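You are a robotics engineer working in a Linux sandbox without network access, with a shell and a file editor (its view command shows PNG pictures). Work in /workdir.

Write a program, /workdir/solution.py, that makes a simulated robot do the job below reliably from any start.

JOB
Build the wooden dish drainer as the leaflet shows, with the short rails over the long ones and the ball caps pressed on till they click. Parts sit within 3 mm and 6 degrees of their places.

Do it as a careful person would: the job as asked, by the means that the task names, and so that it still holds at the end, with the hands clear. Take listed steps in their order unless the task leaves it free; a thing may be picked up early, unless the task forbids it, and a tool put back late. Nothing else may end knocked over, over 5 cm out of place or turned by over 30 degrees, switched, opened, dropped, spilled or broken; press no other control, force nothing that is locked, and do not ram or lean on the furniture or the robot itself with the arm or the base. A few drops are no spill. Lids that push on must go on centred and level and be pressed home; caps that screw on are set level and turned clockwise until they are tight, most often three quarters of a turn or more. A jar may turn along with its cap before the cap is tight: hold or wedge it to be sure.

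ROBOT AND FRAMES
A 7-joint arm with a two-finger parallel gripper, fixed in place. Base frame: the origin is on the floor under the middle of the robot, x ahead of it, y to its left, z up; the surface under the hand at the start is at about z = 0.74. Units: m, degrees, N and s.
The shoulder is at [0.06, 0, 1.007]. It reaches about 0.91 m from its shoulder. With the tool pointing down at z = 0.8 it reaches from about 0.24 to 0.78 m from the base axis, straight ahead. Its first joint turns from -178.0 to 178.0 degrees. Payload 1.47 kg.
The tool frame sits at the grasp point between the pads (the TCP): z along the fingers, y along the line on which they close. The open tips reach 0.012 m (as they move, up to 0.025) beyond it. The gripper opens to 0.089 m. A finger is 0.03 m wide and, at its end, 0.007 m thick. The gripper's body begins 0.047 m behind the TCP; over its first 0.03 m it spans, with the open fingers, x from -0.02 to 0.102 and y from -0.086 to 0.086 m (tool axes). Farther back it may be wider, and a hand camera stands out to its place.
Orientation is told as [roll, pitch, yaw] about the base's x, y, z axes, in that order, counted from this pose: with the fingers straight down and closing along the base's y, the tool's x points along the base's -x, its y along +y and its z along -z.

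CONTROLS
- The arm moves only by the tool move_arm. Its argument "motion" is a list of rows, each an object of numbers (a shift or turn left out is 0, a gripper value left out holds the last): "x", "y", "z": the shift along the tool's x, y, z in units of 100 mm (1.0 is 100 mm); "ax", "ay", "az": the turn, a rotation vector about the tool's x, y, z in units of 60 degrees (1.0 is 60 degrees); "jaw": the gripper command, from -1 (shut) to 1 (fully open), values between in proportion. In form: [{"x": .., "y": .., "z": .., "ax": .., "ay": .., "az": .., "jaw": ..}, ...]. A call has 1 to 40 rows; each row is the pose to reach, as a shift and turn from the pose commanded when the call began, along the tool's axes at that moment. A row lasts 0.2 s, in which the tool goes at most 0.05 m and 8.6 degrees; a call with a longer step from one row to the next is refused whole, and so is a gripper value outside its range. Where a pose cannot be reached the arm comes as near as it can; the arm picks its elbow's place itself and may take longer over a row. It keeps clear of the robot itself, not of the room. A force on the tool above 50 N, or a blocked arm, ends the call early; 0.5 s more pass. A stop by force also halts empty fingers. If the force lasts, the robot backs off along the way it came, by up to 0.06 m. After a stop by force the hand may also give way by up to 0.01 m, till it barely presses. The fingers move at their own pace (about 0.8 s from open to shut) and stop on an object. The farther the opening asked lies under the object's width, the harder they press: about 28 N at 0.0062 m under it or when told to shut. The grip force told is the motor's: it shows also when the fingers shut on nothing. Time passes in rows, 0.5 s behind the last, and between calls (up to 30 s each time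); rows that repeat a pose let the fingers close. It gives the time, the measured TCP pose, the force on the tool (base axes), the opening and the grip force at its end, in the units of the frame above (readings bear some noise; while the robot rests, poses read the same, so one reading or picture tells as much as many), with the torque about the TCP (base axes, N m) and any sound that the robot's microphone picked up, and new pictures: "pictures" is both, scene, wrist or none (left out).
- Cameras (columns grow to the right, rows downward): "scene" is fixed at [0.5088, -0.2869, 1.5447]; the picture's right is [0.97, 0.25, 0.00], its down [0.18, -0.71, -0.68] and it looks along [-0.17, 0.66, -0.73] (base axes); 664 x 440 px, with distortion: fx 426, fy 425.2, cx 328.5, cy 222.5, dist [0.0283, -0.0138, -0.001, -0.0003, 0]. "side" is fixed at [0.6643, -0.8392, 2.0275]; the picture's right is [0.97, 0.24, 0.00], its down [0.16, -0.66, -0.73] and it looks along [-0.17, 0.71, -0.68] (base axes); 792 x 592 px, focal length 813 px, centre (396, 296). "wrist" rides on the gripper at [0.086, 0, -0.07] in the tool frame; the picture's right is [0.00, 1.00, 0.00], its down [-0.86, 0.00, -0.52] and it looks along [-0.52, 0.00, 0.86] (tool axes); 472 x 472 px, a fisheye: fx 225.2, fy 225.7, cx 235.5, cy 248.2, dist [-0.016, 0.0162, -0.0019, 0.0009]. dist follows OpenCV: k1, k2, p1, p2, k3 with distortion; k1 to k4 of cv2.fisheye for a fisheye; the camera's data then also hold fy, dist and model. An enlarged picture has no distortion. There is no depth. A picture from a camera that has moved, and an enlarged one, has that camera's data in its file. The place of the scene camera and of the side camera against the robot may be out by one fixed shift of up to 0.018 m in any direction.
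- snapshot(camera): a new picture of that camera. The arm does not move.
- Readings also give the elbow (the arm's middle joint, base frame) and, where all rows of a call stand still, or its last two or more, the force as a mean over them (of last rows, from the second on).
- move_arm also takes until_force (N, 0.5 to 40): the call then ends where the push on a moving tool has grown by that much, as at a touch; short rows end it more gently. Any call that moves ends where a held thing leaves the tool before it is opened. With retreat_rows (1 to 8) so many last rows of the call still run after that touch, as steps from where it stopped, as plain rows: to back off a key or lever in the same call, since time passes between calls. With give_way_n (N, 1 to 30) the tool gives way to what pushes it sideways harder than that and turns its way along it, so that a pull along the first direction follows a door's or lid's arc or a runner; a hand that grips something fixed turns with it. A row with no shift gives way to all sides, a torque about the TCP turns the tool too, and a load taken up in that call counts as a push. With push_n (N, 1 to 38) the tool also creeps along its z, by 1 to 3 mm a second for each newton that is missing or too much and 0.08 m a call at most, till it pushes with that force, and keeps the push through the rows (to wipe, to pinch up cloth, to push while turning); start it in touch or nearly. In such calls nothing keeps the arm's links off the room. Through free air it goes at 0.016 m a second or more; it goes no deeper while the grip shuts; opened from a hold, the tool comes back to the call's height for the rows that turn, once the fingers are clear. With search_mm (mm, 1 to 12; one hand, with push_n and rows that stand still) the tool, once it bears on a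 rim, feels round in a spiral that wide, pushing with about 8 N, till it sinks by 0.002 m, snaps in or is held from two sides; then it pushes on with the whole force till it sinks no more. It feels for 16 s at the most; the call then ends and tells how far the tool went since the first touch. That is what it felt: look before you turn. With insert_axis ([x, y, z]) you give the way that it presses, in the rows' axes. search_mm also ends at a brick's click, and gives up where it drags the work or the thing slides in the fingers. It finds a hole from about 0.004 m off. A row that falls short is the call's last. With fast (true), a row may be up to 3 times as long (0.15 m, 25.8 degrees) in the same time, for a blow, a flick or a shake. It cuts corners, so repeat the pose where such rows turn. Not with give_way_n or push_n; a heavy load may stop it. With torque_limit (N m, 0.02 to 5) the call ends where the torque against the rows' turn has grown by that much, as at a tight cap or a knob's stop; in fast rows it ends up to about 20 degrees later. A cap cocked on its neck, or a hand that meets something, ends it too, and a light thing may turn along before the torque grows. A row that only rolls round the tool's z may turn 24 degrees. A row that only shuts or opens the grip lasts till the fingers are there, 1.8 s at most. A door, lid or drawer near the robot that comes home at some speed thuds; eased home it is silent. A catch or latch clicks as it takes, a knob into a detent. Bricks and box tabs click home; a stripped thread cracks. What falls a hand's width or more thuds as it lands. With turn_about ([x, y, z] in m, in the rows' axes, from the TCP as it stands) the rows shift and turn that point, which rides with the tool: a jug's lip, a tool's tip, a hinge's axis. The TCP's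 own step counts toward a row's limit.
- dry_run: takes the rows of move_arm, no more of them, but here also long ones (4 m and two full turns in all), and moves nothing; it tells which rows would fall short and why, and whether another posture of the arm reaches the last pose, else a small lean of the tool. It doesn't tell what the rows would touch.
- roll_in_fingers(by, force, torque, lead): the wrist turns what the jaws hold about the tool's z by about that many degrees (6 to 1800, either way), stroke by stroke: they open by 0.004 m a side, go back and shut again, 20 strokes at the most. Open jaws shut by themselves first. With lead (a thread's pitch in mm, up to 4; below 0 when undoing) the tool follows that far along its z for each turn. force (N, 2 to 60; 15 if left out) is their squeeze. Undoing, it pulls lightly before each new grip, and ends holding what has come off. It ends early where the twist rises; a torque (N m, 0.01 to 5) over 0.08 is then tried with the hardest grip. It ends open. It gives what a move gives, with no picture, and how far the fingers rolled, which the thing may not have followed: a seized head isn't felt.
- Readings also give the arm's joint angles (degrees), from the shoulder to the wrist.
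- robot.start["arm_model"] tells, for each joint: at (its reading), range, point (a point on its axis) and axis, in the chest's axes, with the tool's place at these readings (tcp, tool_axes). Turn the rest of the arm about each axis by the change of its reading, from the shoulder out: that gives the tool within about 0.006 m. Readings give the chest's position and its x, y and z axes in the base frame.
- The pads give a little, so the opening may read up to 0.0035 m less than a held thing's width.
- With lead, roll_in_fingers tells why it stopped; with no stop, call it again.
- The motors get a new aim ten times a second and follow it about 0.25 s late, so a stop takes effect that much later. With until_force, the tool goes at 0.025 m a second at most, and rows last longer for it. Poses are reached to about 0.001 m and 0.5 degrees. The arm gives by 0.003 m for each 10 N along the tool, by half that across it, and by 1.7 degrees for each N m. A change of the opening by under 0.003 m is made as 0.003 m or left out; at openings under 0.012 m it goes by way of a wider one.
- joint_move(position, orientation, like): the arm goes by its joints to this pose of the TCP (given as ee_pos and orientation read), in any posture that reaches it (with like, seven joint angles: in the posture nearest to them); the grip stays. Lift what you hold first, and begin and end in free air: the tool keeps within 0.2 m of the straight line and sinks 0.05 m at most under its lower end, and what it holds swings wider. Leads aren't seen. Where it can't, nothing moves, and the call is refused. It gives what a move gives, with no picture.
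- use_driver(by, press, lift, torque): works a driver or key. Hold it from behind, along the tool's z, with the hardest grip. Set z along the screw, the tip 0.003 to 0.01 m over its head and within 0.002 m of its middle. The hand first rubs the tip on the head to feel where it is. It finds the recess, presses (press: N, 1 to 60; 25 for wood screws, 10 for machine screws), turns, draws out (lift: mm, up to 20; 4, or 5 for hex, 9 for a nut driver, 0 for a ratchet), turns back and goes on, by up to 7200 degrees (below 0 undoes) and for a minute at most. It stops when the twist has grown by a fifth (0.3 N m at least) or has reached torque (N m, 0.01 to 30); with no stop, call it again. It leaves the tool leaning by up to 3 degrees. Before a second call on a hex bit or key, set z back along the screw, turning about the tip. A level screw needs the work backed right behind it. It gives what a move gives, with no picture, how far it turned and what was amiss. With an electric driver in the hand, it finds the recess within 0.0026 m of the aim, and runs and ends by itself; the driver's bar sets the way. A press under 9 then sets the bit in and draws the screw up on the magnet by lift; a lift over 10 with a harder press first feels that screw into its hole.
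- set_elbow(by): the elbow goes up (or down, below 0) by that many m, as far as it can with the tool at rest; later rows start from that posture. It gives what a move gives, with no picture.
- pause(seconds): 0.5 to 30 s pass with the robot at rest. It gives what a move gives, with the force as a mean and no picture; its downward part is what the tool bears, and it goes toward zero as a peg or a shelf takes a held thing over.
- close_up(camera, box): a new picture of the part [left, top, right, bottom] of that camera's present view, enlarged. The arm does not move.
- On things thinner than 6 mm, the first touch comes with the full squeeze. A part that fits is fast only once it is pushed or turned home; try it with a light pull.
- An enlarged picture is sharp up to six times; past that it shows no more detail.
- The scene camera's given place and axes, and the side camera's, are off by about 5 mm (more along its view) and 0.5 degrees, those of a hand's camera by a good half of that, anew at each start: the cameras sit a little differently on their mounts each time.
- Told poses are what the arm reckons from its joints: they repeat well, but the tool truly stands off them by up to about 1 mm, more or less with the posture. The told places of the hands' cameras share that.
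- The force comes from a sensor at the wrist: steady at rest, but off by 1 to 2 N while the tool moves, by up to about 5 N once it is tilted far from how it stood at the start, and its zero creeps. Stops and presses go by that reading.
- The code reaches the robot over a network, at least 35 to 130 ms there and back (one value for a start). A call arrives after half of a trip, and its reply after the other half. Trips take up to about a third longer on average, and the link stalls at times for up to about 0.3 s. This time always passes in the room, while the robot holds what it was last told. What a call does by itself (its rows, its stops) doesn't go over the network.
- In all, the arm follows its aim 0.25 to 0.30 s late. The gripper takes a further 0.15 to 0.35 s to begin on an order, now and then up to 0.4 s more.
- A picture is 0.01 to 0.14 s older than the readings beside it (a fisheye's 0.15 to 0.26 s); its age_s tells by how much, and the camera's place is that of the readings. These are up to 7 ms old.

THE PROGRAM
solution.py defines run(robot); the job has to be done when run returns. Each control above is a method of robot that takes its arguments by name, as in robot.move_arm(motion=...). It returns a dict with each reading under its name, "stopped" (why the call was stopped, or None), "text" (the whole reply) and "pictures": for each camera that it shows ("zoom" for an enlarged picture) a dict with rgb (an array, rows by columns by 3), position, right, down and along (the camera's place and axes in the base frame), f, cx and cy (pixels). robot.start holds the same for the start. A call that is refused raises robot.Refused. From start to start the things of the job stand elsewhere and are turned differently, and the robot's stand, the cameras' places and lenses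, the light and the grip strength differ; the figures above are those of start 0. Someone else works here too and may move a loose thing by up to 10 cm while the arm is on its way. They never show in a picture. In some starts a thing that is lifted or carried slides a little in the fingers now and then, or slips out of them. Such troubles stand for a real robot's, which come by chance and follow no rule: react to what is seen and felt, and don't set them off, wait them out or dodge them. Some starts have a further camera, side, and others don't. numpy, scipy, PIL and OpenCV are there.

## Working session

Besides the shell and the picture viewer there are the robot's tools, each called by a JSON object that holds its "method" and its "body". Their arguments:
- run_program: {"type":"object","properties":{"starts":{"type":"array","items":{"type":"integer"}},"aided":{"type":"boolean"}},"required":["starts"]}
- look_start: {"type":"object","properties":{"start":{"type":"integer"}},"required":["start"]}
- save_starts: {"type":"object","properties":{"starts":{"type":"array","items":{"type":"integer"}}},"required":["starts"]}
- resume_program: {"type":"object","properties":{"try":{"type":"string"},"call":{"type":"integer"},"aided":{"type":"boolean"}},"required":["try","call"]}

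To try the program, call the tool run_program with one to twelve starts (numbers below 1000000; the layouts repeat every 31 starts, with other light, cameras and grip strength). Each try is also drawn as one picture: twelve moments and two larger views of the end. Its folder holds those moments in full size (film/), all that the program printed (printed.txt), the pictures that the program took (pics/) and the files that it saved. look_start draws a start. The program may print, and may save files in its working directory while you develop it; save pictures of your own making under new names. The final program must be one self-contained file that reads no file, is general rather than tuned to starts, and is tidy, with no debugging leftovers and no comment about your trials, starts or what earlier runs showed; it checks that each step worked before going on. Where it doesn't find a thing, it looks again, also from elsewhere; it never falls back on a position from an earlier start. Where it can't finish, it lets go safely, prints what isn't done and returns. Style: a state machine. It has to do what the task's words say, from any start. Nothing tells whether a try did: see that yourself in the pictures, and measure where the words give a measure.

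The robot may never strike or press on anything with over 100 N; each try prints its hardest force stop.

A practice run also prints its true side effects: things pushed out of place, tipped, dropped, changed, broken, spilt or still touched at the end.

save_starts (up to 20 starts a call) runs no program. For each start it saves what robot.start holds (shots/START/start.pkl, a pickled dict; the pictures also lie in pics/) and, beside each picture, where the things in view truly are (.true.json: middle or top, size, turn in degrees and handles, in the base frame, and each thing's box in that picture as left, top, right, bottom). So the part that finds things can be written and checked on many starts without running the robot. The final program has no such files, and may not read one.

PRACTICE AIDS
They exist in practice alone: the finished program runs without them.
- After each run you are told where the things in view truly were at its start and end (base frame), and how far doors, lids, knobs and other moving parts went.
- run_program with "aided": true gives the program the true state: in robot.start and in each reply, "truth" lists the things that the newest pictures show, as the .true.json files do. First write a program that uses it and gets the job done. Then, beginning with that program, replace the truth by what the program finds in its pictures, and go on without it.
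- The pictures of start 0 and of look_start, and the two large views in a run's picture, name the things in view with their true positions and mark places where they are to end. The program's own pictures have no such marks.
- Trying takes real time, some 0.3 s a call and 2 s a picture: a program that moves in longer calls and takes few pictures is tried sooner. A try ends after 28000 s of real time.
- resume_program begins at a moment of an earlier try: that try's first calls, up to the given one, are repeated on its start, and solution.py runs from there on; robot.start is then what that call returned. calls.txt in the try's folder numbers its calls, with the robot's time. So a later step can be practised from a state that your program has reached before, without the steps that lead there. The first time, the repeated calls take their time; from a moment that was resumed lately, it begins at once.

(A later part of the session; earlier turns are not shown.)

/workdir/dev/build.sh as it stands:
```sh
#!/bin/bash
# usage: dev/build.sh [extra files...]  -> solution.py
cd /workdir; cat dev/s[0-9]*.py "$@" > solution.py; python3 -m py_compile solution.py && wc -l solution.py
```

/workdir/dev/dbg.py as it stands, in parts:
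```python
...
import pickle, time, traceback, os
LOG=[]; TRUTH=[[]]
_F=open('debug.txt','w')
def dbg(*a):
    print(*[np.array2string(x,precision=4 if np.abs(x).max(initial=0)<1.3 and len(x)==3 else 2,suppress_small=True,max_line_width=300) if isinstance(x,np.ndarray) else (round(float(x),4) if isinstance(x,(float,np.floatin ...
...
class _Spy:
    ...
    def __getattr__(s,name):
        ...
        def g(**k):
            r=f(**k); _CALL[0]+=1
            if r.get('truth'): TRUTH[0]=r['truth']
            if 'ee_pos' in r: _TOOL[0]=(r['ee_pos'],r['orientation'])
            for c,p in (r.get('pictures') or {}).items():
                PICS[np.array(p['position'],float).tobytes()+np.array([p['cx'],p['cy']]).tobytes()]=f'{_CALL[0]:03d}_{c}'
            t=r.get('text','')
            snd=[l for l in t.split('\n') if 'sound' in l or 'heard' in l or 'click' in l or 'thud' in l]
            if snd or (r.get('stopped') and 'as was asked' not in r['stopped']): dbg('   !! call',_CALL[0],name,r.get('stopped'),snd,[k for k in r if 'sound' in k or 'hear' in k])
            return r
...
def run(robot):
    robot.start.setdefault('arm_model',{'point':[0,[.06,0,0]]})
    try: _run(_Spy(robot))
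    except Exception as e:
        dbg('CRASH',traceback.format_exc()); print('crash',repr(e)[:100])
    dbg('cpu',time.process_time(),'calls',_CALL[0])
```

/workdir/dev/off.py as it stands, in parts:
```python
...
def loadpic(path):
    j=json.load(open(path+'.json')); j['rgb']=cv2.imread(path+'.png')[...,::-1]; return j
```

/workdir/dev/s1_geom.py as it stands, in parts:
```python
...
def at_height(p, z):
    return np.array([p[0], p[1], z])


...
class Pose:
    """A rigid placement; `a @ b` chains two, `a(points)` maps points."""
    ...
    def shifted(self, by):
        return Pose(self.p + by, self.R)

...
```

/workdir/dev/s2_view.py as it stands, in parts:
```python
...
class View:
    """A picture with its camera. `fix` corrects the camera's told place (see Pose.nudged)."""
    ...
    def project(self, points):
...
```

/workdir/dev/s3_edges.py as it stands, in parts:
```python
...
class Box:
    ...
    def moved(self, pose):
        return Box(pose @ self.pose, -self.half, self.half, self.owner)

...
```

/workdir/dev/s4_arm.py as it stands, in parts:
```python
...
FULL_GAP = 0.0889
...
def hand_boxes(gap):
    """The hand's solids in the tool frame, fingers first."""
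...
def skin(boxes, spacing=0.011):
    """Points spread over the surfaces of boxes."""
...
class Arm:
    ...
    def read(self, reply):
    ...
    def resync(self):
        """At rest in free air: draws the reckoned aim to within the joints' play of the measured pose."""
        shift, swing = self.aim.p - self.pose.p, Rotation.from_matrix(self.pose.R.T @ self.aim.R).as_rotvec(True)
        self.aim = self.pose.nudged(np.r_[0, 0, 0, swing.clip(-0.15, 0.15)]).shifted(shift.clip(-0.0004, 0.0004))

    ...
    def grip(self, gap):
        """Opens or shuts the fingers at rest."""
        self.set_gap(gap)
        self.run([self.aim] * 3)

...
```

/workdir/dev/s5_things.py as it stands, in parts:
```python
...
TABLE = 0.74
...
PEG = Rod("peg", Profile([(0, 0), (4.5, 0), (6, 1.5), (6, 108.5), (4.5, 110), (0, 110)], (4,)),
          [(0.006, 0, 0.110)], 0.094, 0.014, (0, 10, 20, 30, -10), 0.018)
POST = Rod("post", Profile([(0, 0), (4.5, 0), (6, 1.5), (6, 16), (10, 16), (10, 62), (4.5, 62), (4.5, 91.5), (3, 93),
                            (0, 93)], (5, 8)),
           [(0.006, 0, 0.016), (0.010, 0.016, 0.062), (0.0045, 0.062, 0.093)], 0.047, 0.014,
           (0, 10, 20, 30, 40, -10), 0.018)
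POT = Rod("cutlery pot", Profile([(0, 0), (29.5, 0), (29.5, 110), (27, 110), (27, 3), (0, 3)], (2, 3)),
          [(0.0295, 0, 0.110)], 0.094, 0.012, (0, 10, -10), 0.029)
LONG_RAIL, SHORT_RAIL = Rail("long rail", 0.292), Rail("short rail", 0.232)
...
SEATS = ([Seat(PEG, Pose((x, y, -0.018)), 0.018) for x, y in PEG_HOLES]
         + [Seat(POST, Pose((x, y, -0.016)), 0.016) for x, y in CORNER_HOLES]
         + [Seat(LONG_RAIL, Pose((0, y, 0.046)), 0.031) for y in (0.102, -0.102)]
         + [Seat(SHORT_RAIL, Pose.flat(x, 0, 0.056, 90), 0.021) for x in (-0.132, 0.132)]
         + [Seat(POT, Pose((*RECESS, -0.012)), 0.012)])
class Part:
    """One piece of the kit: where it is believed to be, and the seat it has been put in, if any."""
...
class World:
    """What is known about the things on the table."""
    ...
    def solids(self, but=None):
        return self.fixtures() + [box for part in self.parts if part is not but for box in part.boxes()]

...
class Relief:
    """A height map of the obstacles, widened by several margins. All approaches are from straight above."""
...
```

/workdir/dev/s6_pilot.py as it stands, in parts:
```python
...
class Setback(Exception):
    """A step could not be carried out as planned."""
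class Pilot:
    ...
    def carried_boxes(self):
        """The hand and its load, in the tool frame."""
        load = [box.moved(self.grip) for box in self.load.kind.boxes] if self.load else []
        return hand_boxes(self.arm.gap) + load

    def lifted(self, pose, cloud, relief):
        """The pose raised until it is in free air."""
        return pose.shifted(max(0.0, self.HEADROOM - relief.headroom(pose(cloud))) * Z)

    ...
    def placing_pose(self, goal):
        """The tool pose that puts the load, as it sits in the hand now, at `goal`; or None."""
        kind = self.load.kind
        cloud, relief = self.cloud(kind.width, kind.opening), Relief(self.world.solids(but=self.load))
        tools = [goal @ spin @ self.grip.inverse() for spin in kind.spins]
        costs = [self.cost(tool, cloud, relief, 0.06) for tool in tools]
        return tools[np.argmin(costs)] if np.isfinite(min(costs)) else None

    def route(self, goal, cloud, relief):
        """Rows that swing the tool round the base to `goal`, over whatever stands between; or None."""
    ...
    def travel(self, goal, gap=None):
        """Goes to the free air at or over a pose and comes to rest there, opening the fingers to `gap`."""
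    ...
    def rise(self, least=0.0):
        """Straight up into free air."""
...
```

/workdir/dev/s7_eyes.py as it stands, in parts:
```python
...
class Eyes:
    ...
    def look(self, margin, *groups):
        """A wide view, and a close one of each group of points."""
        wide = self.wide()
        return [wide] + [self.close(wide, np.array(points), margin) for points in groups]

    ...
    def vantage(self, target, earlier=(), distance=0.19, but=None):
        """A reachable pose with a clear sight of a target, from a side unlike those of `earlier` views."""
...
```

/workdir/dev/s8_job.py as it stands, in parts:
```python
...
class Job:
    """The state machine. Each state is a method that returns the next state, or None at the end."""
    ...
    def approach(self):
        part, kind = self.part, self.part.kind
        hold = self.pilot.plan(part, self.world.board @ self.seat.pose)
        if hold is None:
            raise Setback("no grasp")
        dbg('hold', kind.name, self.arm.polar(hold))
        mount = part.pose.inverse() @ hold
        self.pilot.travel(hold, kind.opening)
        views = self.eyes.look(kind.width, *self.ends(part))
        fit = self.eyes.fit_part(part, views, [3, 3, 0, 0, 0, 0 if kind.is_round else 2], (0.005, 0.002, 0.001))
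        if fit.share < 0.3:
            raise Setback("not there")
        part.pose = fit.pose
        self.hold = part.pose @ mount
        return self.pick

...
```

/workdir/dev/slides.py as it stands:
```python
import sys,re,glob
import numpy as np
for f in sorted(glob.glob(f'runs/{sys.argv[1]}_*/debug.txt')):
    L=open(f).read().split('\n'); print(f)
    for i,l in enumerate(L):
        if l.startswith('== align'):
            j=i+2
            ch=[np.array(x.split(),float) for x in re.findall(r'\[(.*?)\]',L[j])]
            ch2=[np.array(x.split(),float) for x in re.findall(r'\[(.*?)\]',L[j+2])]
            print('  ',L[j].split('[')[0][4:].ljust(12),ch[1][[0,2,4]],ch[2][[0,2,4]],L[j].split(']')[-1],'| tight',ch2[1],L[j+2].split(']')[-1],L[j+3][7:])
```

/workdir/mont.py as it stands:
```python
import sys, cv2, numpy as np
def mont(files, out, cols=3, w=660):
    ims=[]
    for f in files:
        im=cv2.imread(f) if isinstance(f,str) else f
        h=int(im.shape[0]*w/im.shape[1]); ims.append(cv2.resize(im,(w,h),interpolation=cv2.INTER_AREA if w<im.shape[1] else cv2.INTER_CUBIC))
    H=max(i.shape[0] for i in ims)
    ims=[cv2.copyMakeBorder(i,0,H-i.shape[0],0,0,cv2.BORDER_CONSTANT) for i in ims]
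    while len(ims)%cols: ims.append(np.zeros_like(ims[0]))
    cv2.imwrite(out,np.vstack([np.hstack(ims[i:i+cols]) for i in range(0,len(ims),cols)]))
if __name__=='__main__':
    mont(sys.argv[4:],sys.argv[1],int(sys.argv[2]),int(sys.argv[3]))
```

```bash
cd /workdir
cat > dev/e6.py <<'E'


import random
def _job_run(self):
    state=self.find_board; rnd=random.Random(int(abs(self.arm.pose.p[0])*1e4)+int(self.robot.start['pictures']['wrist']['rgb'].sum())%1000)
    drops={rnd.randrange(0,3),rnd.randrange(3,6),rnd.randrange(6,10),rnd.randrange(6,10),rnd.randrange(10,14),14}
    skipped=[]; cases=[]
    def choose():
        taken=[p.seat for p in self.world.parts]+skipped
        self.seat=next((s for s in SEATS if s not in taken),None)
        if self.seat is None: return None
        loose=[p for p in self.world.parts if p.kind is self.seat.kind and not p.seat]
        self.part=min(loose,key=lambda p:np.linalg.norm(p.middle-self.world.board.p))
        return self.approach
    self.choose=choose
    while state:
        dbg('==',state.__name__,self.arm.reply['time_s'],self.arm.joints)
        try:
            if state.__name__=='carry' and SEATS.index(self.seat) in drops:
                goal=self.pilot.placing_pose(self.world.board@self.seat.pose).shifted((self.seat.entry+.012)*Z)
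                cloud=skin(self.pilot.carried_boxes()); relief=Relief(self.world.solids(but=self.part))
                rows=self.pilot.route(self.pilot.lifted(goal,cloud,relief),cloud,relief)
                n=rnd.randrange(1,len(rows)); st=self.arm.run(rows[:n])
                if st: raise Setback(st)
                self.arm.grip(self.part.kind.width+.006)
                raise Setback('injected: left the tool')
            state=state()
        except Setback as e:
            dbg('SETBACK',self.part and self.part.kind.name,str(e))
            skipped.append(self.seat); self.world.parts.remove(self.part)
            if 'left the tool' in str(e):
                was=self.arm.pose@self.pilot.grip if self.pilot.load else self.part.pose
                self.pilot.load=None
                self.robot.pause(seconds=3); first=_CALL[0]; self.arm.resync()
                self.pilot.rise(.03)
                target=at_height(was(self.part.kind.middle),TABLE+.02); views=[]; tools=[]
                for k in range(3):
                    try:
                        self.pilot.travel(self.eyes.vantage(target,views,.25),FULL_GAP)
                    except Setback as e2:
                        dbg('no view',e2); break
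                    vs=self.eyes.look(.13,[target]); views.append(vs[0]); tools.append((_CALL[0]-1,self.arm.pose.p,self.arm.pose.R))
                    if k==0: self.robot.snapshot(camera='scene')
                w=self.world; P=lambda p:(p.p,p.R)
                cases.append(dict(kind=self.part.kind.name,why=str(e),was=P(was),tools=tools,fix=self.eyes.fix,truth=TRUTH[0],board=P(w.board),peg_tray=P(w.peg_tray),rail_tray=P(w.rail_tray),leaflet=P(w.leaflet),parts=[(p.kind.name,P(p.pose)) for p in w.parts],all=ALLT[-7:]))
                pickle.dump(cases,open('cases.pkl','wb'))
            else:
                if self.pilot.load: self.arm.grip(self.part.kind.opening)
                self.pilot.load=None; self.pilot.rise()
            state=choose
Job.run=_job_run
E
python3 - <<'E'
p='/workdir/dev/dbg.py'; s=open(p).read()
s=s.replace("LOG=[]; TRUTH=[[]]","LOG=[]; TRUTH=[[]]; ALLT=[]").replace("if r.get('truth'): TRUTH[0]=r['truth']","if r.get('truth'): TRUTH[0]=r['truth']; ALLT.append(r['truth'])")
open(p,'w').write(s)
p='/workdir/dev/s8_job.py'; s=open(p).read()
s=s.replace("(0.005, 0.002, 0.001))\n        if fit.share < 0.3:","(0.012, 0.005, 0.002, 0.001) if kind is POT else (0.005, 0.002, 0.001))\n        if fit.share < 0.3:")
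open(p,'w').write(s)
E
dev/build.sh dev/dbg.py dev/e6.py
```

```text
1310 solution.py
```

{"method": "run_program", "body": {"starts": [1,7,8,9,10,11,31,35], "aided": true}}

```text
start 1: the program ran to its end; ended at 499 s after 323 calls; force stops 0; side effects: none; picture: runs/012_start1/film.png
truly, at the start (base frame, m): drilled drainer board middle [0.413, 0.015, 0.752], turned -90.0 degrees; plate peg middle [0.41, -0.245, 0.807], turned -90.0 degrees; plate peg middle [0.41, -0.315, 0.807], turned -90.0 degrees; plate peg middle [0.41, -0.385, 0.807], turned -90.0 degrees; plate peg middle [0.47, -0.245, 0.807], turned -90.0 degrees; plate peg middle [0.47, -0.315, 0.807], turned -90.0 degrees; plate peg middle [0.47, -0.385, 0.807], turned -90.0 degrees; corner post middle [0.55, -0.228, 0.8], turned -90.0 degrees; corner post middle [0.55, -0.286, 0.8], turned -90.0 degrees; corner post middle [0.55, -0.344, 0.8], turned -90.0 degrees; corner post middle [0.55, -0.402, 0.8], turned -90.0 degrees; long rail middle [0.448, 0.392, 0.767], turned 3.0 degrees; short rail middle [0.451, 0.336, 0.767], turned 3.0 degrees; long rail middle [0.454, 0.28, 0.767], turned 3.0 degrees; short rail middle [0.456, 0.224, 0.767], turned 3.0 degrees; cutlery pot middle [0.315, -0.346, 0.807], turned -175.0 degrees
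truly, at the end (base frame, m): drilled drainer board middle [0.412, 0.015, 0.752], turned -90.0 degrees; plate peg middle [0.452, 0.103, 0.801], turned -45.0 degrees; plate peg middle [0.434, -0.048, 0.77], turned 34.0 degrees; plate peg middle [0.372, 0.059, 0.801], turned -45.0 degrees; plate peg middle [0.452, 0.059, 0.801], turned 0.0 degrees; plate peg middle [0.404, 0.069, 0.819], turned -21.0 degrees; plate peg middle [0.372, 0.015, 0.801], turned 15.0 degrees; corner post middle [0.514, 0.148, 0.795], turned 1.0 degrees; corner post middle [0.545, -0.181, 0.765], turned 68.0 degrees; corner post middle [0.309, 0.143, 0.795], turned 12.0 degrees; corner post middle [0.253, -0.143, 0.756], turned 35.0 degrees; long rail middle [0.264, 0.022, 0.783], turned -110.0 degrees; short rail middle [0.415, -0.117, 0.769], turned 0.0 degrees; long rail middle [0.481, 0.287, 0.767], turned -8.0 degrees; short rail middle [0.413, 0.147, 0.831], turned 1.0 degrees; cutlery pot middle [0.28, -0.275, 0.781], turned -90.0 degrees

start 7: the program ran to its end; ended at 488 s after 313 calls; force stops 0; side effects: none; picture: runs/012_start7/film.png
truly, at the start (base frame, m): drilled drainer board middle [0.474, 0.413, 0.752], turned -49.0 degrees; plate peg middle [0.605, 0.187, 0.807], turned -45.0 degrees; plate peg middle [0.654, 0.138, 0.807], turned -45.0 degrees; plate peg middle [0.704, 0.088, 0.807], turned -45.0 degrees; plate peg middle [0.647, 0.23, 0.807], turned -45.0 degrees; plate peg middle [0.697, 0.18, 0.807], turned -45.0 degrees; plate peg middle [0.746, 0.131, 0.807], turned -45.0 degrees; corner post middle [0.692, 0.298, 0.8], turned -45.0 degrees; corner post middle [0.733, 0.257, 0.8], turned -45.0 degrees; corner post middle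 [0.774, 0.216, 0.8], turned -45.0 degrees; corner post middle [0.815, 0.175, 0.8], turned -45.0 degrees; long rail middle [0.17, 0.682, 0.767], turned 41.0 degrees; short rail middle [0.207, 0.64, 0.767], turned 41.0 degrees; long rail middle [0.243, 0.597, 0.767], turned 41.0 degrees; short rail middle [0.28, 0.555, 0.767], turned 41.0 degrees; cutlery pot middle [0.633, 0.032, 0.807], turned -45.0 degrees
truly, at the end (base frame, m): drilled drainer board middle [0.474, 0.413, 0.752], turned -49.0 degrees; plate peg middle [0.551, 0.277, 0.769], turned 5.0 degrees; plate peg middle [0.323, 0.478, 0.772], turned 47.0 degrees; plate peg middle [0.444, 0.387, 0.801], turned 41.0 degrees; plate peg middle [0.447, 0.505, 0.801], turned -4.0 degrees; plate peg middle [0.504, 0.439, 0.801], turned -19.0 degrees; plate peg middle [0.415, 0.42, 0.801], turned -4.0 degrees; corner post middle [0.427, 0.617, 0.764], turned 41.0 degrees; corner post middle [0.605, 0.29, 0.752], turned -19.0 degrees; corner post middle [0.311, 0.447, 0.795], turned 56.0 degrees; corner post middle [0.484, 0.248, 0.795], turned -94.0 degrees; long rail middle [0.398, 0.348, 0.815], turned 131.0 degrees; short rail middle [0.561, 0.314, 0.805], turned 41.0 degrees; long rail middle [0.554, 0.477, 0.776], turned 130.0 degrees; short rail middle [0.342, 0.559, 0.768], turned 42.0 degrees; cutlery pot middle [0.604, 0.196, 0.822], turned -63.0 degrees

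start 8: the program ran to its end; ended at 508 s after 317 calls; force stops 0; side effects: none; picture: runs/012_start8/film.png
truly, at the start (base frame, m): drilled drainer board middle [0.38, 0.508, 0.752], turned -38.0 degrees; plate peg middle [0.499, 0.293, 0.807], turned -45.0 degrees; plate peg middle [0.548, 0.244, 0.807], turned -45.0 degrees; plate peg middle [0.598, 0.194, 0.807], turned -45.0 degrees; plate peg middle [0.541, 0.336, 0.807], turned -45.0 degrees; plate peg middle [0.59, 0.286, 0.807], turned -45.0 degrees; plate peg middle [0.64, 0.237, 0.807], turned -45.0 degrees; corner post middle [0.585, 0.404, 0.8], turned -45.0 degrees; corner post middle [0.626, 0.363, 0.8], turned -45.0 degrees; corner post middle [0.668, 0.322, 0.8], turned -45.0 degrees; corner post middle [0.709, 0.281, 0.8], turned -45.0 degrees; long rail middle [0.041, 0.748, 0.767], turned 46.0 degrees; short rail middle [0.081, 0.709, 0.767], turned 46.0 degrees; long rail middle [0.121, 0.669, 0.767], turned 46.0 degrees; short rail middle [0.161, 0.63, 0.767], turned 46.0 degrees; cutlery pot middle [0.543, 0.164, 0.807], turned -77.0 degrees
truly, at the end (base frame, m): drilled drainer board middle [0.38, 0.508, 0.752], turned -38.0 degrees; plate peg middle [0.405, 0.46, 0.77], turned 58.0 degrees; plate peg middle [0.606, 0.198, 0.773], turned 90.0 degrees; plate peg middle [0.339, 0.423, 0.77], turned -19.0 degrees; plate peg middle [0.336, 0.593, 0.801], turned -8.0 degrees; plate peg middle [0.405, 0.539, 0.801], turned -23.0 degrees; plate peg middle [0.321, 0.503, 0.801], turned 7.0 degrees; corner post middle [0.339, 0.669, 0.795], turned 53.0 degrees; corner post middle [0.547, 0.506, 0.795], turned 39.0 degrees; corner post middle [0.454, 0.468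, 0.763], turned -28.0 degrees; corner post middle [0.619, 0.302, 0.762], turned -124.0 degrees; long rail middle [0.316, 0.427, 0.779], turned 141.0 degrees; short rail middle [0.479, 0.43, 0.807], turned 48.0 degrees; long rail middle [0.428, 0.576, 0.81], turned 136.0 degrees; short rail middle [0.262, 0.552, 0.778], turned 50.0 degrees; cutlery pot middle [0.483, 0.322, 0.795], turned -165.0 degrees

start 9: the program ran to its end; ended at 458 s after 284 calls; force stops 0; side effects: none; picture: runs/012_start9/film.png
truly, at the start (base frame, m): drilled drainer board middle [0.32, 0.48, 0.752], turned -51.0 degrees; plate peg middle [0.499, 0.293, 0.807], turned -45.0 degrees; plate peg middle [0.548, 0.244, 0.807], turned -45.0 degrees; plate peg middle [0.598, 0.194, 0.807], turned -45.0 degrees; plate peg middle [0.541, 0.336, 0.807], turned -45.0 degrees; plate peg middle [0.59, 0.286, 0.807], turned -45.0 degrees; plate peg middle [0.64, 0.237, 0.807], turned -45.0 degrees; corner post middle [0.585, 0.404, 0.8], turned -45.0 degrees; corner post middle [0.626, 0.363, 0.8], turned -45.0 degrees; corner post middle [0.668, 0.322, 0.8], turned -45.0 degrees; corner post middle [0.709, 0.281, 0.8], turned -45.0 degrees; long rail middle [0.051, 0.762, 0.767], turned 42.0 degrees; short rail middle [0.088, 0.721, 0.767], turned 42.0 degrees; long rail middle [0.125, 0.679, 0.767], turned 42.0 degrees; short rail middle [0.162, 0.637, 0.767], turned 42.0 degrees; cutlery pot middle [0.528, 0.181, 0.807], turned 105.0 degrees
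truly, at the end (base frame, m): drilled drainer board middle [0.32, 0.48, 0.752], turned -51.0 degrees; plate peg middle [0.362, 0.475, 0.77], turned -114.0 degrees; plate peg middle [0.35, 0.506, 0.801], turned 9.0 degrees; plate peg middle [0.261, 0.489, 0.801], turned 41.0 degrees; plate peg middle [0.323, 0.54, 0.801], turned -6.0 degrees; plate peg middle [0.234, 0.523, 0.801], turned -7.0 degrees; plate peg middle [0.503, 0.303, 0.773], turned -48.0 degrees; corner post middle [0.314, 0.647, 0.794], turned 52.0 degrees; corner post middle [0.483, 0.444, 0.794], turned 27.0 degrees; corner post middle [0.411, 0.492, 0.81], turned 9.0 degrees; corner post middle [0.325, 0.313, 0.794], turned -96.0 degrees; long rail middle [0.179, 0.62, 0.776], turned 110.0 degrees; short rail middle [0.082, 0.725, 0.767], turned 48.0 degrees; long rail middle [0.447, 0.58, 0.745], turned 126.0 degrees; short rail middle [0.162, 0.637, 0.767], turned 42.0 degrees; cutlery pot middle [0.528, 0.181, 0.807], turned 105.0 degrees

start 10: the program ran to its end; ended at 501 s after 320 calls; force stops 0; side effects: none; picture: runs/012_start10/film.png
truly, at the start (base frame, m): drilled drainer board middle [0.531, 0.138, 0.752], turned -98.0 degrees; plate peg middle [0.46, -0.095, 0.807], turned -90.0 degrees; plate peg middle [0.46, -0.165, 0.807], turned -90.0 degrees; plate peg middle [0.46, -0.235, 0.807], turned -90.0 degrees; plate peg middle [0.52, -0.095, 0.807], turned -90.0 degrees; plate peg middle [0.52, -0.165, 0.807], turned -90.0 degrees; plate peg middle [0.52, -0.235, 0.807], turned -90.0 degrees; corner post middle [0.6, -0.078, 0.8], turned -90.0 degrees; corner post middle [0.6, -0.136, 0.8], turned -90.0 degrees; corner post middle [0.6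, -0.194, 0.8], turned -90.0 degrees; corner post middle [0.6, -0.252, 0.8], turned -90.0 degrees; long rail middle [0.505, 0.591, 0.767], turned -11.0 degrees; short rail middle [0.494, 0.536, 0.767], turned -11.0 degrees; long rail middle [0.484, 0.481, 0.767], turned -11.0 degrees; short rail middle [0.473, 0.426, 0.767], turned -11.0 degrees; cutlery pot middle [0.37, -0.225, 0.807], turned -90.0 degrees
truly, at the end (base frame, m): drilled drainer board middle [0.531, 0.138, 0.752], turned -98.0 degrees; plate peg middle [0.576, 0.175, 0.801], turned -24.0 degrees; plate peg middle [0.505, 0.261, 0.77], turned 8.0 degrees; plate peg middle [0.491, 0.143, 0.801], turned -8.0 degrees; plate peg middle [0.583, 0.219, 0.801], turned -54.0 degrees; plate peg middle [0.566, -0.015, 0.77], turned -11.0 degrees; plate peg middle [0.497, 0.187, 0.801], turned -38.0 degrees; corner post middle [0.648, 0.254, 0.795], turned 5.0 degrees; corner post middle [0.61, -0.007, 0.795], turned -8.0 degrees; corner post middle [0.609, -0.085, 0.816], turned -54.0 degrees; corner post middle [0.546, -0.12, 0.798], turned -62.0 degrees; long rail middle [0.543, 0.481, 0.767], turned -4.0 degrees; short rail middle [0.51, 0.008, 0.8], turned 171.0 degrees; long rail middle [0.628, 0.124, 0.816], turned -98.0 degrees; short rail middle [0.548, 0.264, 0.8], turned -6.0 degrees; cutlery pot middle [0.356, 0.039, 0.787], turned -109.0 degrees

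start 11: the program ran to its end; ended at 476 s after 320 calls; force stops 0; side effects: none; picture: runs/012_start11/film.png
truly, at the start (base frame, m): drilled drainer board middle [0.51, -0.05, 0.752], turned -90.0 degrees; plate peg middle [0.46, -0.295, 0.807], turned -90.0 degrees; plate peg middle [0.46, -0.365, 0.807], turned -90.0 degrees; plate peg middle [0.46, -0.435, 0.807], turned -90.0 degrees; plate peg middle [0.52, -0.295, 0.807], turned -90.0 degrees; plate peg middle [0.52, -0.365, 0.807], turned -90.0 degrees; plate peg middle [0.52, -0.435, 0.807], turned -90.0 degrees; corner post middle [0.6, -0.278, 0.8], turned -90.0 degrees; corner post middle [0.6, -0.336, 0.8], turned -90.0 degrees; corner post middle [0.6, -0.394, 0.8], turned -90.0 degrees; corner post middle [0.6, -0.452, 0.8], turned -90.0 degrees; long rail middle [0.488, 0.346, 0.767], turned -1.0 degrees; short rail middle [0.487, 0.29, 0.767], turned -1.0 degrees; long rail middle [0.486, 0.234, 0.767], turned -1.0 degrees; short rail middle [0.485, 0.178, 0.767], turned -1.0 degrees; cutlery pot middle [0.359, -0.393, 0.807], turned 150.0 degrees
truly, at the end (base frame, m): drilled drainer board middle [0.51, -0.05, 0.752], turned -90.0 degrees; plate peg middle [0.501, -0.101, 0.767], turned 158.0 degrees; plate peg middle [0.47, 0.038, 0.801], turned -45.0 degrees; plate peg middle [0.497, -0.134, 0.801], turned -102.0 degrees; plate peg middle [0.55, 0.038, 0.801], turned -59.0 degrees; plate peg middle [0.55, -0.05, 0.801], turned -59.0 degrees; plate peg middle [0.47, -0.006, 0.801], turned -119.0 degrees; corner post middle [0.611, 0.082, 0.795], turned 1.0 degrees; corner post middle [0.611, -0.182, 0.795], turned -30.0 degrees; corner post middle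 [0.606, -0.3, 0.816], turned -68.0 degrees; corner post middle [0.554, -0.363, 0.798], turned -64.0 degrees; long rail middle [0.408, -0.05, 0.769], turned -90.0 degrees; short rail middle [0.51, -0.182, 0.799], turned 0.0 degrees; long rail middle [0.491, 0.229, 0.767], turned -3.0 degrees; short rail middle [0.509, 0.082, 0.799], turned 0.0 degrees; cutlery pot middle [0.366, -0.387, 0.807], turned 151.0 degrees

start 31: the program ran to its end; ended at 503 s after 316 calls; force stops 0; side effects: none; picture: runs/012_start31/film.png
truly, at the start (base frame, m): drilled drainer board middle [0.341, 0.489, 0.752], turned -40.0 degrees; plate peg middle [0.463, 0.258, 0.807], turned -45.0 degrees; plate peg middle [0.513, 0.208, 0.807], turned -45.0 degrees; plate peg middle [0.562, 0.159, 0.807], turned -45.0 degrees; plate peg middle [0.506, 0.3, 0.807], turned -45.0 degrees; plate peg middle [0.555, 0.251, 0.807], turned -45.0 degrees; plate peg middle [0.605, 0.201, 0.807], turned -45.0 degrees; corner post middle [0.55, 0.369, 0.8], turned -45.0 degrees; corner post middle [0.591, 0.328, 0.8], turned -45.0 degrees; corner post middle [0.632, 0.287, 0.8], turned -45.0 degrees; corner post middle [0.673, 0.246, 0.8], turned -45.0 degrees; long rail middle [-0.01, 0.739, 0.767], turned 59.0 degrees; short rail middle [0.038, 0.71, 0.767], turned 59.0 degrees; long rail middle [0.086, 0.681, 0.767], turned 59.0 degrees; short rail middle [0.134, 0.652, 0.767], turned 59.0 degrees; cutlery pot middle [0.482, 0.121, 0.807], turned 156.0 degrees
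truly, at the end (base frame, m): drilled drainer board middle [0.341, 0.489, 0.752], turned -40.0 degrees; plate peg middle [0.333, 0.548, 0.801], turned -10.0 degrees; plate peg middle [0.248, 0.515, 0.801], turned -10.0 degrees; plate peg middle [0.436, 0.378, 0.77], turned 54.0 degrees; plate peg middle [0.364, 0.556, 0.77], turned 25.0 degrees; plate peg middle [0.367, 0.519, 0.801], turned 35.0 degrees; plate peg middle [0.282, 0.486, 0.801], turned 50.0 degrees; corner post middle [0.304, 0.65, 0.795], turned 51.0 degrees; corner post middle [0.508, 0.481, 0.794], turned -10.0 degrees; corner post middle [0.309, 0.434, 0.774], turned 171.0 degrees; corner post middle [0.427, 0.341, 0.764], turned -23.0 degrees; long rail middle [0.25, 0.381, 0.745], turned -41.0 degrees; short rail middle [0.401, 0.453, 0.802], turned 50.0 degrees; long rail middle [0.405, 0.565, 0.816], turned 140.0 degrees; short rail middle [0.239, 0.573, 0.802], turned 50.0 degrees; cutlery pot middle [0.441, 0.332, 0.807], turned -176.0 degrees

start 35: the program ran to its end; ended at 492 s after 315 calls; force stops 0; side effects: none; picture: runs/012_start35/film.png
truly, at the start (base frame, m): drilled drainer board middle [0.437, 0.092, 0.752], turned -86.0 degrees; plate peg middle [0.41, -0.145, 0.807], turned -90.0 degrees; plate peg middle [0.41, -0.215, 0.807], turned -90.0 degrees; plate peg middle [0.41, -0.285, 0.807], turned -90.0 degrees; plate peg middle [0.47, -0.145, 0.807], turned -90.0 degrees; plate peg middle [0.47, -0.215, 0.807], turned -90.0 degrees; plate peg middle [0.47, -0.285, 0.807], turned -90.0 degrees; corner post middle [0.55, -0.128, 0.8], turned -90.0 degrees; corner post middle [0.55, -0.186, 0.8], turned -90.0 degrees; corner post middle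 [0.55, -0.244, 0.8], turned -90.0 degrees; corner post middle [0.55, -0.302, 0.8], turned -90.0 degrees; long rail middle [0.434, 0.522, 0.767], turned -9.0 degrees; short rail middle [0.426, 0.466, 0.767], turned -9.0 degrees; long rail middle [0.417, 0.411, 0.767], turned -9.0 degrees; short rail middle [0.408, 0.356, 0.767], turned -9.0 degrees; cutlery pot middle [0.343, -0.219, 0.807], turned -54.0 degrees
truly, at the end (base frame, m): drilled drainer board middle [0.437, 0.092, 0.752], turned -85.0 degrees; plate peg middle [0.47, 0.182, 0.801], turned -41.0 degrees; plate peg middle [0.476, 0.095, 0.801], turned -56.0 degrees; plate peg middle [0.393, 0.132, 0.801], turned 4.0 degrees; plate peg middle [0.486, 0.071, 0.77], turned 173.0 degrees; plate peg middle [0.39, 0.176, 0.801], turned -26.0 degrees; plate peg middle [0.468, -0.037, 0.819], turned -19.0 degrees; corner post middle [0.526, 0.23, 0.795], turned 4.0 degrees; corner post middle [0.573, -0.058, 0.75], turned -83.0 degrees; corner post middle [0.428, 0.064, 0.774], turned 88.0 degrees; corner post middle [0.345, -0.047, 0.795], turned -70.0 degrees; long rail middle [0.335, 0.083, 0.794], turned -85.0 degrees; short rail middle [0.5, 0.268, 0.745], turned -4.0 degrees; long rail middle [0.534, 0.1, 0.794], turned 94.0 degrees; short rail middle [0.425, 0.222, 0.808], turned 4.0 degrees; cutlery pot middle [0.412, -0.036, 0.793], turned 1.0 degrees
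```

```bash
cd /workdir; grep -n "SETBACK\|!!\|CRASH\|no view" runs/012_*/debug.txt | grep -v injected | cut -c1-200; cat > dev/cases.py <<'E'
exec(open('/workdir/dev/off.py').read())
KINDS={k.name:k for k in (PEG,POST,POT,LONG_RAIL,SHORT_RAIL)}
def load_cases(run='012'):
    out=[]
    for d in sorted(glob.glob(f'/workdir/runs/{run}_start*')):
        for c in pickle.load(open(d+'/cases.pkl','rb')): c['dir']=d; out.append(c)
    return out
def setup(c):
    w=World()
    for k in ('board','peg_tray','rail_tray','leaflet'): setattr(w,k,Pose(*c[k]))
    w.parts=[Part(KINDS[n],Pose(*p)) for n,p in c['parts']]
    views=[]
    for n,p,R in c['tools']:
        for nm in (f'{n:03d}_wrist',f'{n+1:03d}_zoom'):
            v=View(loadpic(c['dir']+'/pics/'+nm),c['fix']); v.hand=[b.moved(Pose(p,R)) for b in hand_boxes(FULL_GAP)]; v.load=[]
            v.screens=w.solids()+v.hand; views.append(v)
    return w,views
def true_lost(c,cases):
    prev=[t for o in cases if o['dir']==c['dir'] and o is not c and o['tools'][0][0]<c['tools'][0][0] for t in [o.get('t')] if t and o['kind']==c['kind']]
    known=[Pose(*p)(KINDS[n].middle) for n,p in c['parts'] if n==c['kind']]+[np.array(t['centre']) for t in prev]
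    ts={tuple(t['centre']):t for T in c['all'] for t in T if c['kind'].split()[-1 if 'rail' not in c['kind'] else 0] in t['name']}
    ts=[t for t in ts.values() if all(np.linalg.norm(np.array(t['centre'])-k)>.006 for k in known)]
    c['t']=ts[-1] if ts else None
    return c['t']
E
cat > dev/t9.py <<'E'
exec(open('/workdir/dev/cases.py').read())
cs=load_cases(); ims=[]
for i,c in enumerate(cs):
    t=true_lost(c,cs); was=Pose(*c['was'])(KINDS[c['kind']].middle)
    print(i,c['dir'][-7:],c['kind'],c['why'][:8],'drop z',round(was[2],3),t and (t['centre'],t['tilt'],'dist',round(np.linalg.norm((t['centre']-was)[:2]),3)))
    w,vs=setup(c); im=cv2.resize(vs[1].rgb[...,::-1].astype(np.uint8),(280,280),interpolation=cv2.INTER_AREA); cv2.putText(im,f"{i} {c['kind']}",(3,15),0,.5,(0,255,255),1)
    if t: cv2.circle(im,tuple((vs[1].project(np.array(t['centre']))*280/472).astype(int).tolist()),3,(0,0,255),-1)
    ims.append(im)
while len(ims)%7: ims.append(ims[0]*0)
cv2.imwrite('v/a.png',np.vstack([np.hstack(ims[i:i+7]) for i in range(0,len(ims),7)]))
E
python3 dev/t9.py
```

```text
runs/012_start10/debug.txt:67:   !! call 65 move_arm None ['heard: thud'] ['heard']
runs/012_start31/debug.txt:179:   !! call 178 move_arm None ['heard: thud'] ['heard']
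runs/012_start7/debug.txt:152:   !! call 181 move_arm None ['heard: thud'] ['heard']
runs/012_start9/debug.txt:181:   !! call 185 move_arm None ['heard: thud'] ['heard']
runs/012_start9/debug.txt:251:SETBACK short rail stopped in row 4: the force on the tool changed by as much as was asked; the commanded pose now lies on the row's line, as far along as the tool got
runs/012_start9/debug.txt:257:SETBACK short rail not there
runs/012_start9/debug.txt:263:SETBACK cutlery pot not there
0 _start1 peg injected drop z 0.849 ([0.469, -0.101, 0.819], 0, 'dist', np.float64(0.0))Traceback (most recent call last):
  File "/workdir/dev/t9.py", line 6, in <module>
    w,vs=setup(c); im=cv2.resize(vs[1].rgb[...,::-1].astype(np.uint8),(280,280),interpolation=cv2.INTER_AREA); cv2.putText(im,f"{i} {c['kind']}",(3,15),0,.5,(0,255,255),1)
         ~~~~~^^^
  File "<string>", line 15, in setup
  File "<string>", line 25, in loadpic
FileNotFoundError: [Errno 2] No such file or directory: '/workdir/runs/012_start1/pics/065_wrist.json'
```

View /workdir/v/a.png

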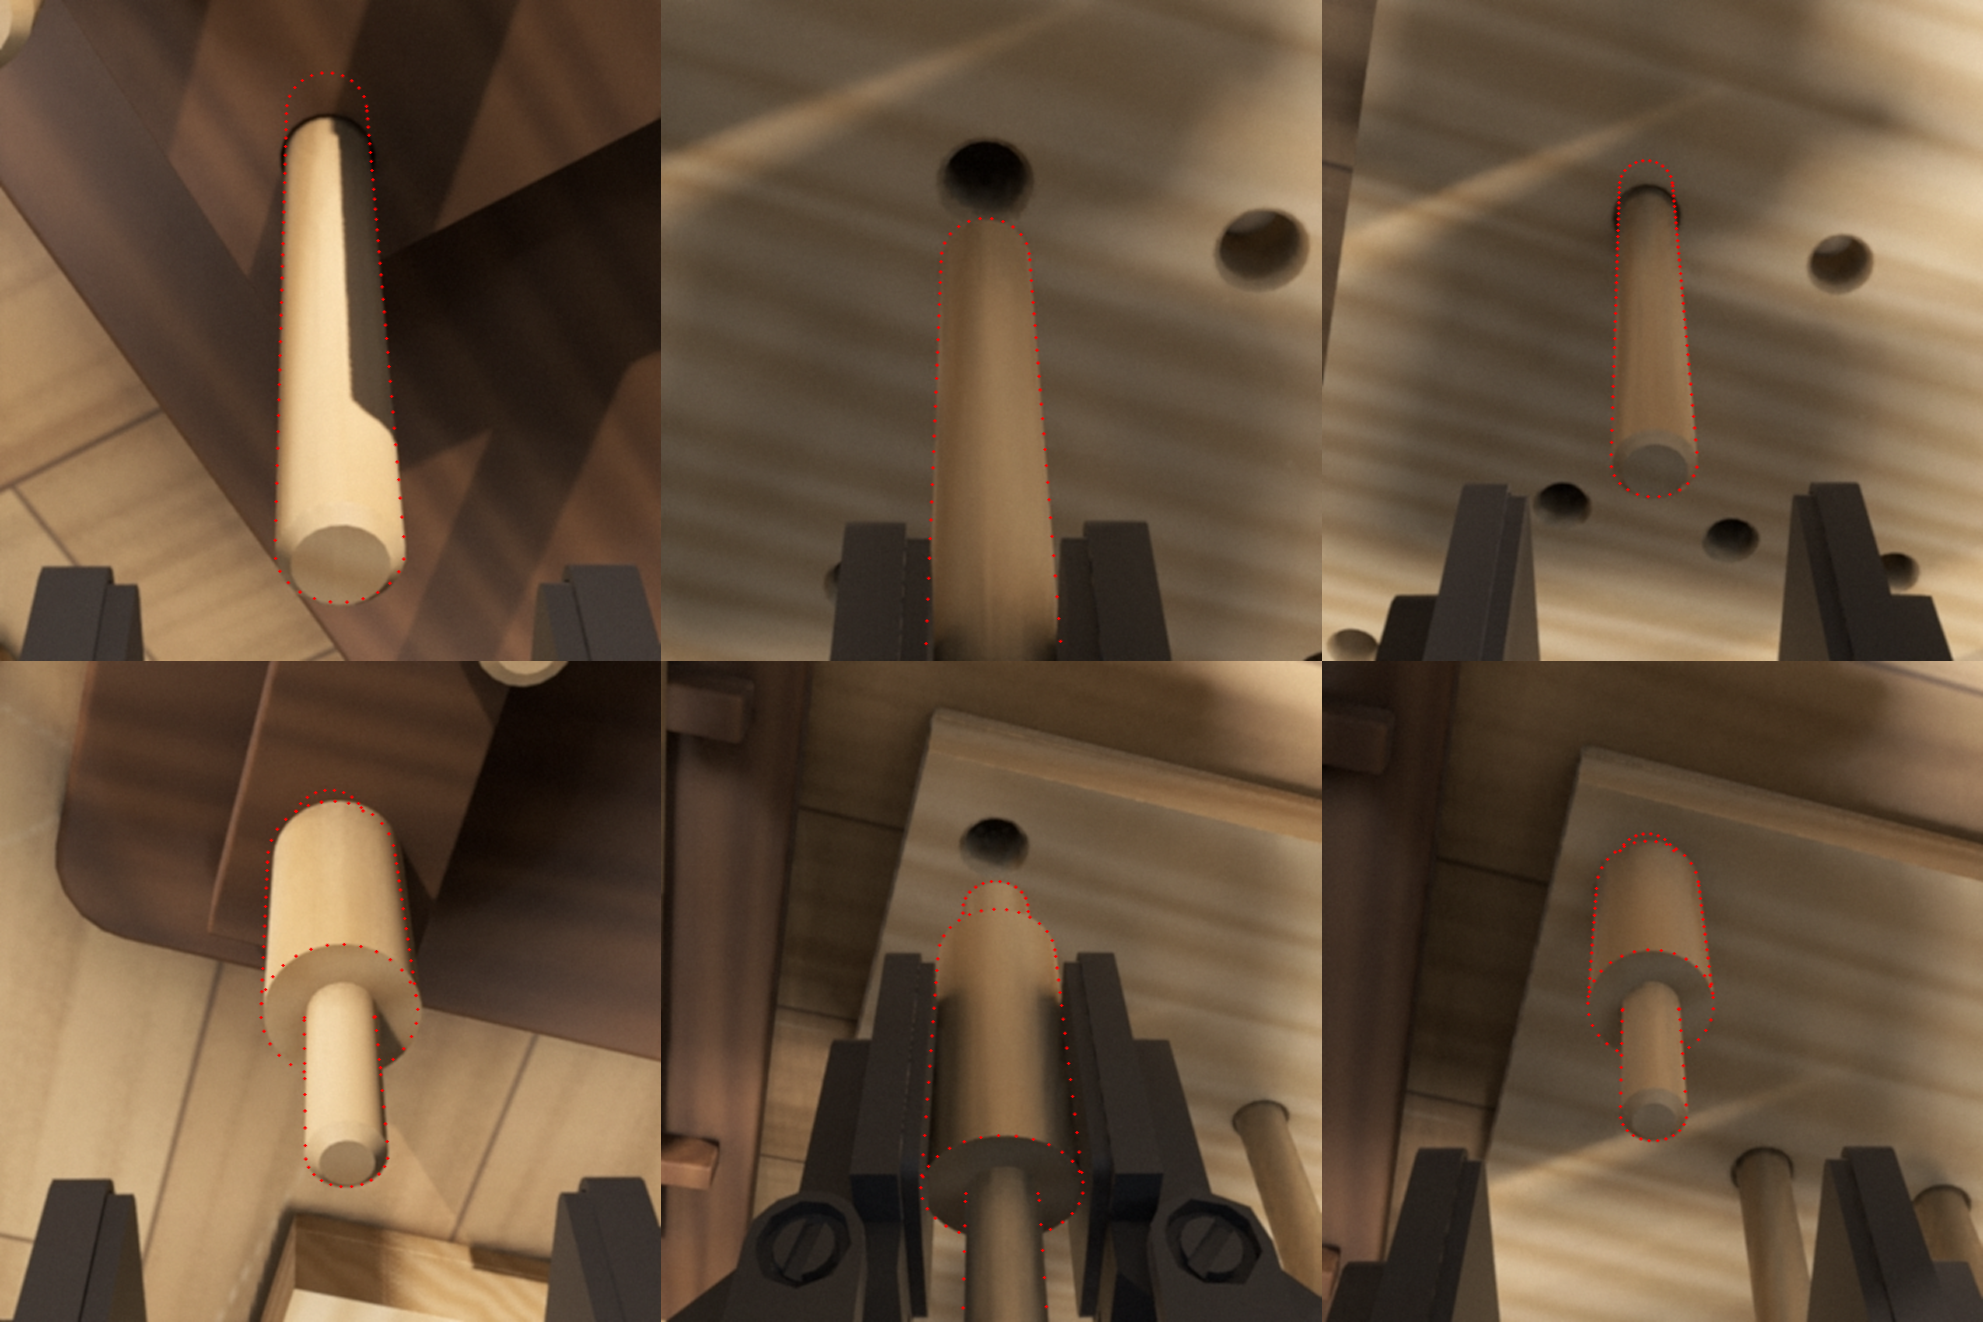

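```bash
cd /workdir; ls runs/012_start1/pics | grep png | sed -n 18,50p | tr '\n' ' '; echo; sed -n 56,76p runs/012_start1/calls.txt | tr '\n' ';'; ls runs/012_start1/pics | grep png | tail -5;  ls runs/012_start1/pics | grep -c png; grep -c "snapshot\|close_up" runs/012_start1/calls.txt
```

```text
042_wrist.png 043_zoom.png 046_wrist.png 047_zoom.png 055_wrist.png 056_zoom.png 057_zoom.png 064_wrist.png 065_zoom.png 068_wrist.png 069_zoom.png 082_wrist.png 083_zoom.png 084_scene.png 086_wrist.png 087_zoom.png 090_wrist.png 091_zoom.png 093_wrist.png 094_zoom.png 107_wrist.png 108_zoom.png 109_scene.png 111_wrist.png 112_zoom.png 114_wrist.png 115_zoom.png 118_wrist.png 119_zoom.png 126_wrist.png 127_zoom.png 128_zoom.png 135_wrist.png 
56 99.8 s move_arm;57 102.4 s move_arm;58 104.2 s move_arm;59 106.0 s move_arm;60 108.7 s move_arm;61 110.3 s move_arm;62 113.8 s pause;63 115.5 s move_arm;64 117.4 s move_arm;65 117.5 s snapshot;66 117.5 s close_up;67 117.6 s snapshot;68 121.0 s move_arm;69 121.1 s snapshot;70 121.1 s close_up;71 125.9 s move_arm;72 126.0 s snapshot;73 126.0 s close_up;74 128.8 s move_arm;75 128.8 s snapshot;76 128.9 s close_up;357_scene.png
359_wrist.png
360_zoom.png
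362_wrist.png
363_zoom.png
136
133
```

```bash
cd /workdir; cat >> dev/off.py <<'E'
import os,functools
@functools.lru_cache(None)
def picmap(d):
    calls=[int(l.split()[0]) for l in open(d+'/calls.txt') if 'snapshot' in l or 'close_up' in l]
    files=sorted((f[:-4] for f in os.listdir(d+'/pics') if f.endswith('.png') and not f.startswith('000')),key=lambda f:int(f.split('_')[0]))
    return dict(zip(calls,files))
def callpic(d,n): return loadpic(d+'/pics/'+picmap(d)[n])
E
python3 - <<'E'
p='/workdir/dev/cases.py'; s=open(p).read()
s=s.replace("for nm in (f'{n:03d}_wrist',f'{n+1:03d}_zoom'):","for k in (n,n+1):").replace("loadpic(c['dir']+'/pics/'+nm)","callpic(c['dir'],k)")
open(p,'w').write(s)
E
python3 dev/t9.py | sed 's/np.float64//; s/injected//'
```

```text
0 _start1 peg  drop z 0.849 ([0.469, -0.101, 0.819], 0, 'dist', (0.0))
1 _start1 peg  drop z 0.901 ([0.404, 0.069, 0.819], 0, 'dist', (0.001))
2 _start1 post  drop z 0.837 ([0.549, -0.247, 0.816], 0, 'dist', (0.001))
3 _start1 post  drop z 0.831 ([0.32, -0.123, 0.81], 0, 'dist', (0.001))
4 _start1 long rail  drop z 0.816 ([0.481, 0.287, 0.767], 180, 'dist', (0.043))
5 _start1 cutlery pot  drop z 0.856 ([0.28, -0.275, 0.781], 91, 'dist', (0.085))
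6 start10 peg  drop z 0.891 ([0.558, -0.064, 0.807], 0, 'dist', (0.001))
7 start10 peg  drop z 0.84 ([0.513, 0.198, 0.819], 0, 'dist', (0.0))
8 start10 post  drop z 0.861 ([0.609, -0.085, 0.816], 0, 'dist', (0.0))
9 start10 post  drop z 0.837 ([0.546, -0.12, 0.798], 0, 'dist', (0.001))
10 start10 long rail  drop z 0.812 ([0.543, 0.481, 0.767], 0, 'dist', (0.015))
11 start10 cutlery pot  drop z 0.904 ([0.356, 0.039, 0.787], 112, 'dist', (0.159))
12 start11 peg  drop z 0.849 ([0.532, -0.144, 0.801], 0, 'dist', (0.0))
13 start11 peg  drop z 0.849 ([0.497, -0.134, 0.801], 0, 'dist', (0.001))
14 start11 post  drop z 0.837 ([0.606, -0.3, 0.816], 0, 'dist', (0.0))
15 start11 post  drop z 0.837 ([0.554, -0.363, 0.798], 0, 'dist', (0.001))
16 start11 long rail  drop z 0.806 ([0.491, 0.229, 0.767], 0, 'dist', (0.001))
17 start11 cutlery pot  drop z 0.841 ([0.366, -0.387, 0.807], 0, 'dist', (0.001))
18 start31 peg  drop z 0.842 ([0.388, 0.498, 0.819], 0, 'dist', (0.0))
19 start31 peg  drop z 0.848 ([0.364, 0.556, 0.77], 90, 'dist', (0.234))
20 start31 post  drop z 0.923 ([0.308, 0.432, 0.774], 90, 'dist', (0.053))
21 start31 post  drop z 0.832 ([0.437, 0.325, 0.786], 0, 'dist', (0.001))
22 start31 short rail  drop z 0.872 ([0.239, 0.573, 0.802], 15, 'dist', (0.207))
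23 start31 cutlery pot  drop z 0.845 ([0.441, 0.332, 0.807], 38, 'dist', (0.025))
24 start35 peg  drop z 0.848 ([0.496, 0.007, 0.819], 0, 'dist', (0.0))
25 start35 peg  drop z 0.848 ([0.468, -0.037, 0.819], 0, 'dist', (0.001))
26 start35 post  drop z 0.836 ([0.553, -0.163, 0.816], 0, 'dist', (0.0))
27 start35 post  drop z 0.923 ([0.428, 0.064, 0.774], 90, 'dist', (0.069))
28 start35 short rail  drop z 0.87 ([0.425, 0.222, 0.808], 13, 'dist', (0.088))
29 start35 cutlery pot  drop z 0.846 ([0.412, -0.036, 0.793], 89, 'dist', (0.085))
30 _start7 peg  drop z 0.847 ([0.59, 0.253, 0.795], 0, 'dist', (0.001))
31 _start7 peg  drop z 0.84 ([0.415, 0.438, 0.819], 0, 'dist', (0.001))
32 _start7 post  drop z 0.83 ([0.429, 0.614, 0.764], 100, 'dist', (0.059))
33 _start7 post  drop z 0.863 ([0.718, 0.279, 0.816], 0, 'dist', (0.001))
34 _start7 short rail  drop z 0.866 ([0.342, 0.559, 0.768], 170, 'dist', (0.042))
35 _start7 cutlery pot  drop z 0.872 ([0.604, 0.196, 0.822], 0, 'dist', (0.001))
36 _start8 peg  drop z 0.848 ([0.46, 0.422, 0.819], 0, 'dist', (0.001))
37 _start8 peg  drop z 0.845 ([0.543, 0.255, 0.822], 0, 'dist', (0.001))
38 _start8 post  drop z 0.883 ([0.454, 0.468, 0.763], 77, 'dist', (0.038))
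39 _start8 post  drop z 0.837 ([0.619, 0.302, 0.762], 90, 'dist', (0.058))
40 _start8 long rail  drop z 0.87 ([0.438, 0.59, 0.846], 0, 'dist', (0.001))
41 _start8 cutlery pot  drop z 0.864 ([0.484, 0.322, 0.795], 92, 'dist', (0.088))
42 _start9 peg  drop z 0.842 ([0.419, 0.449, 0.819], 0, 'dist', (0.001))
43 _start9 peg  drop z 0.847 ([0.503, 0.303, 0.773], 90, 'dist', (0.054))
44 _start9 post  drop z 0.914 ([0.411, 0.492, 0.81], 0, 'dist', (0.0))
45 _start9 long rail  drop z 0.867 ([0.447, 0.58, 0.745], 180, 'dist', (0.258))
```

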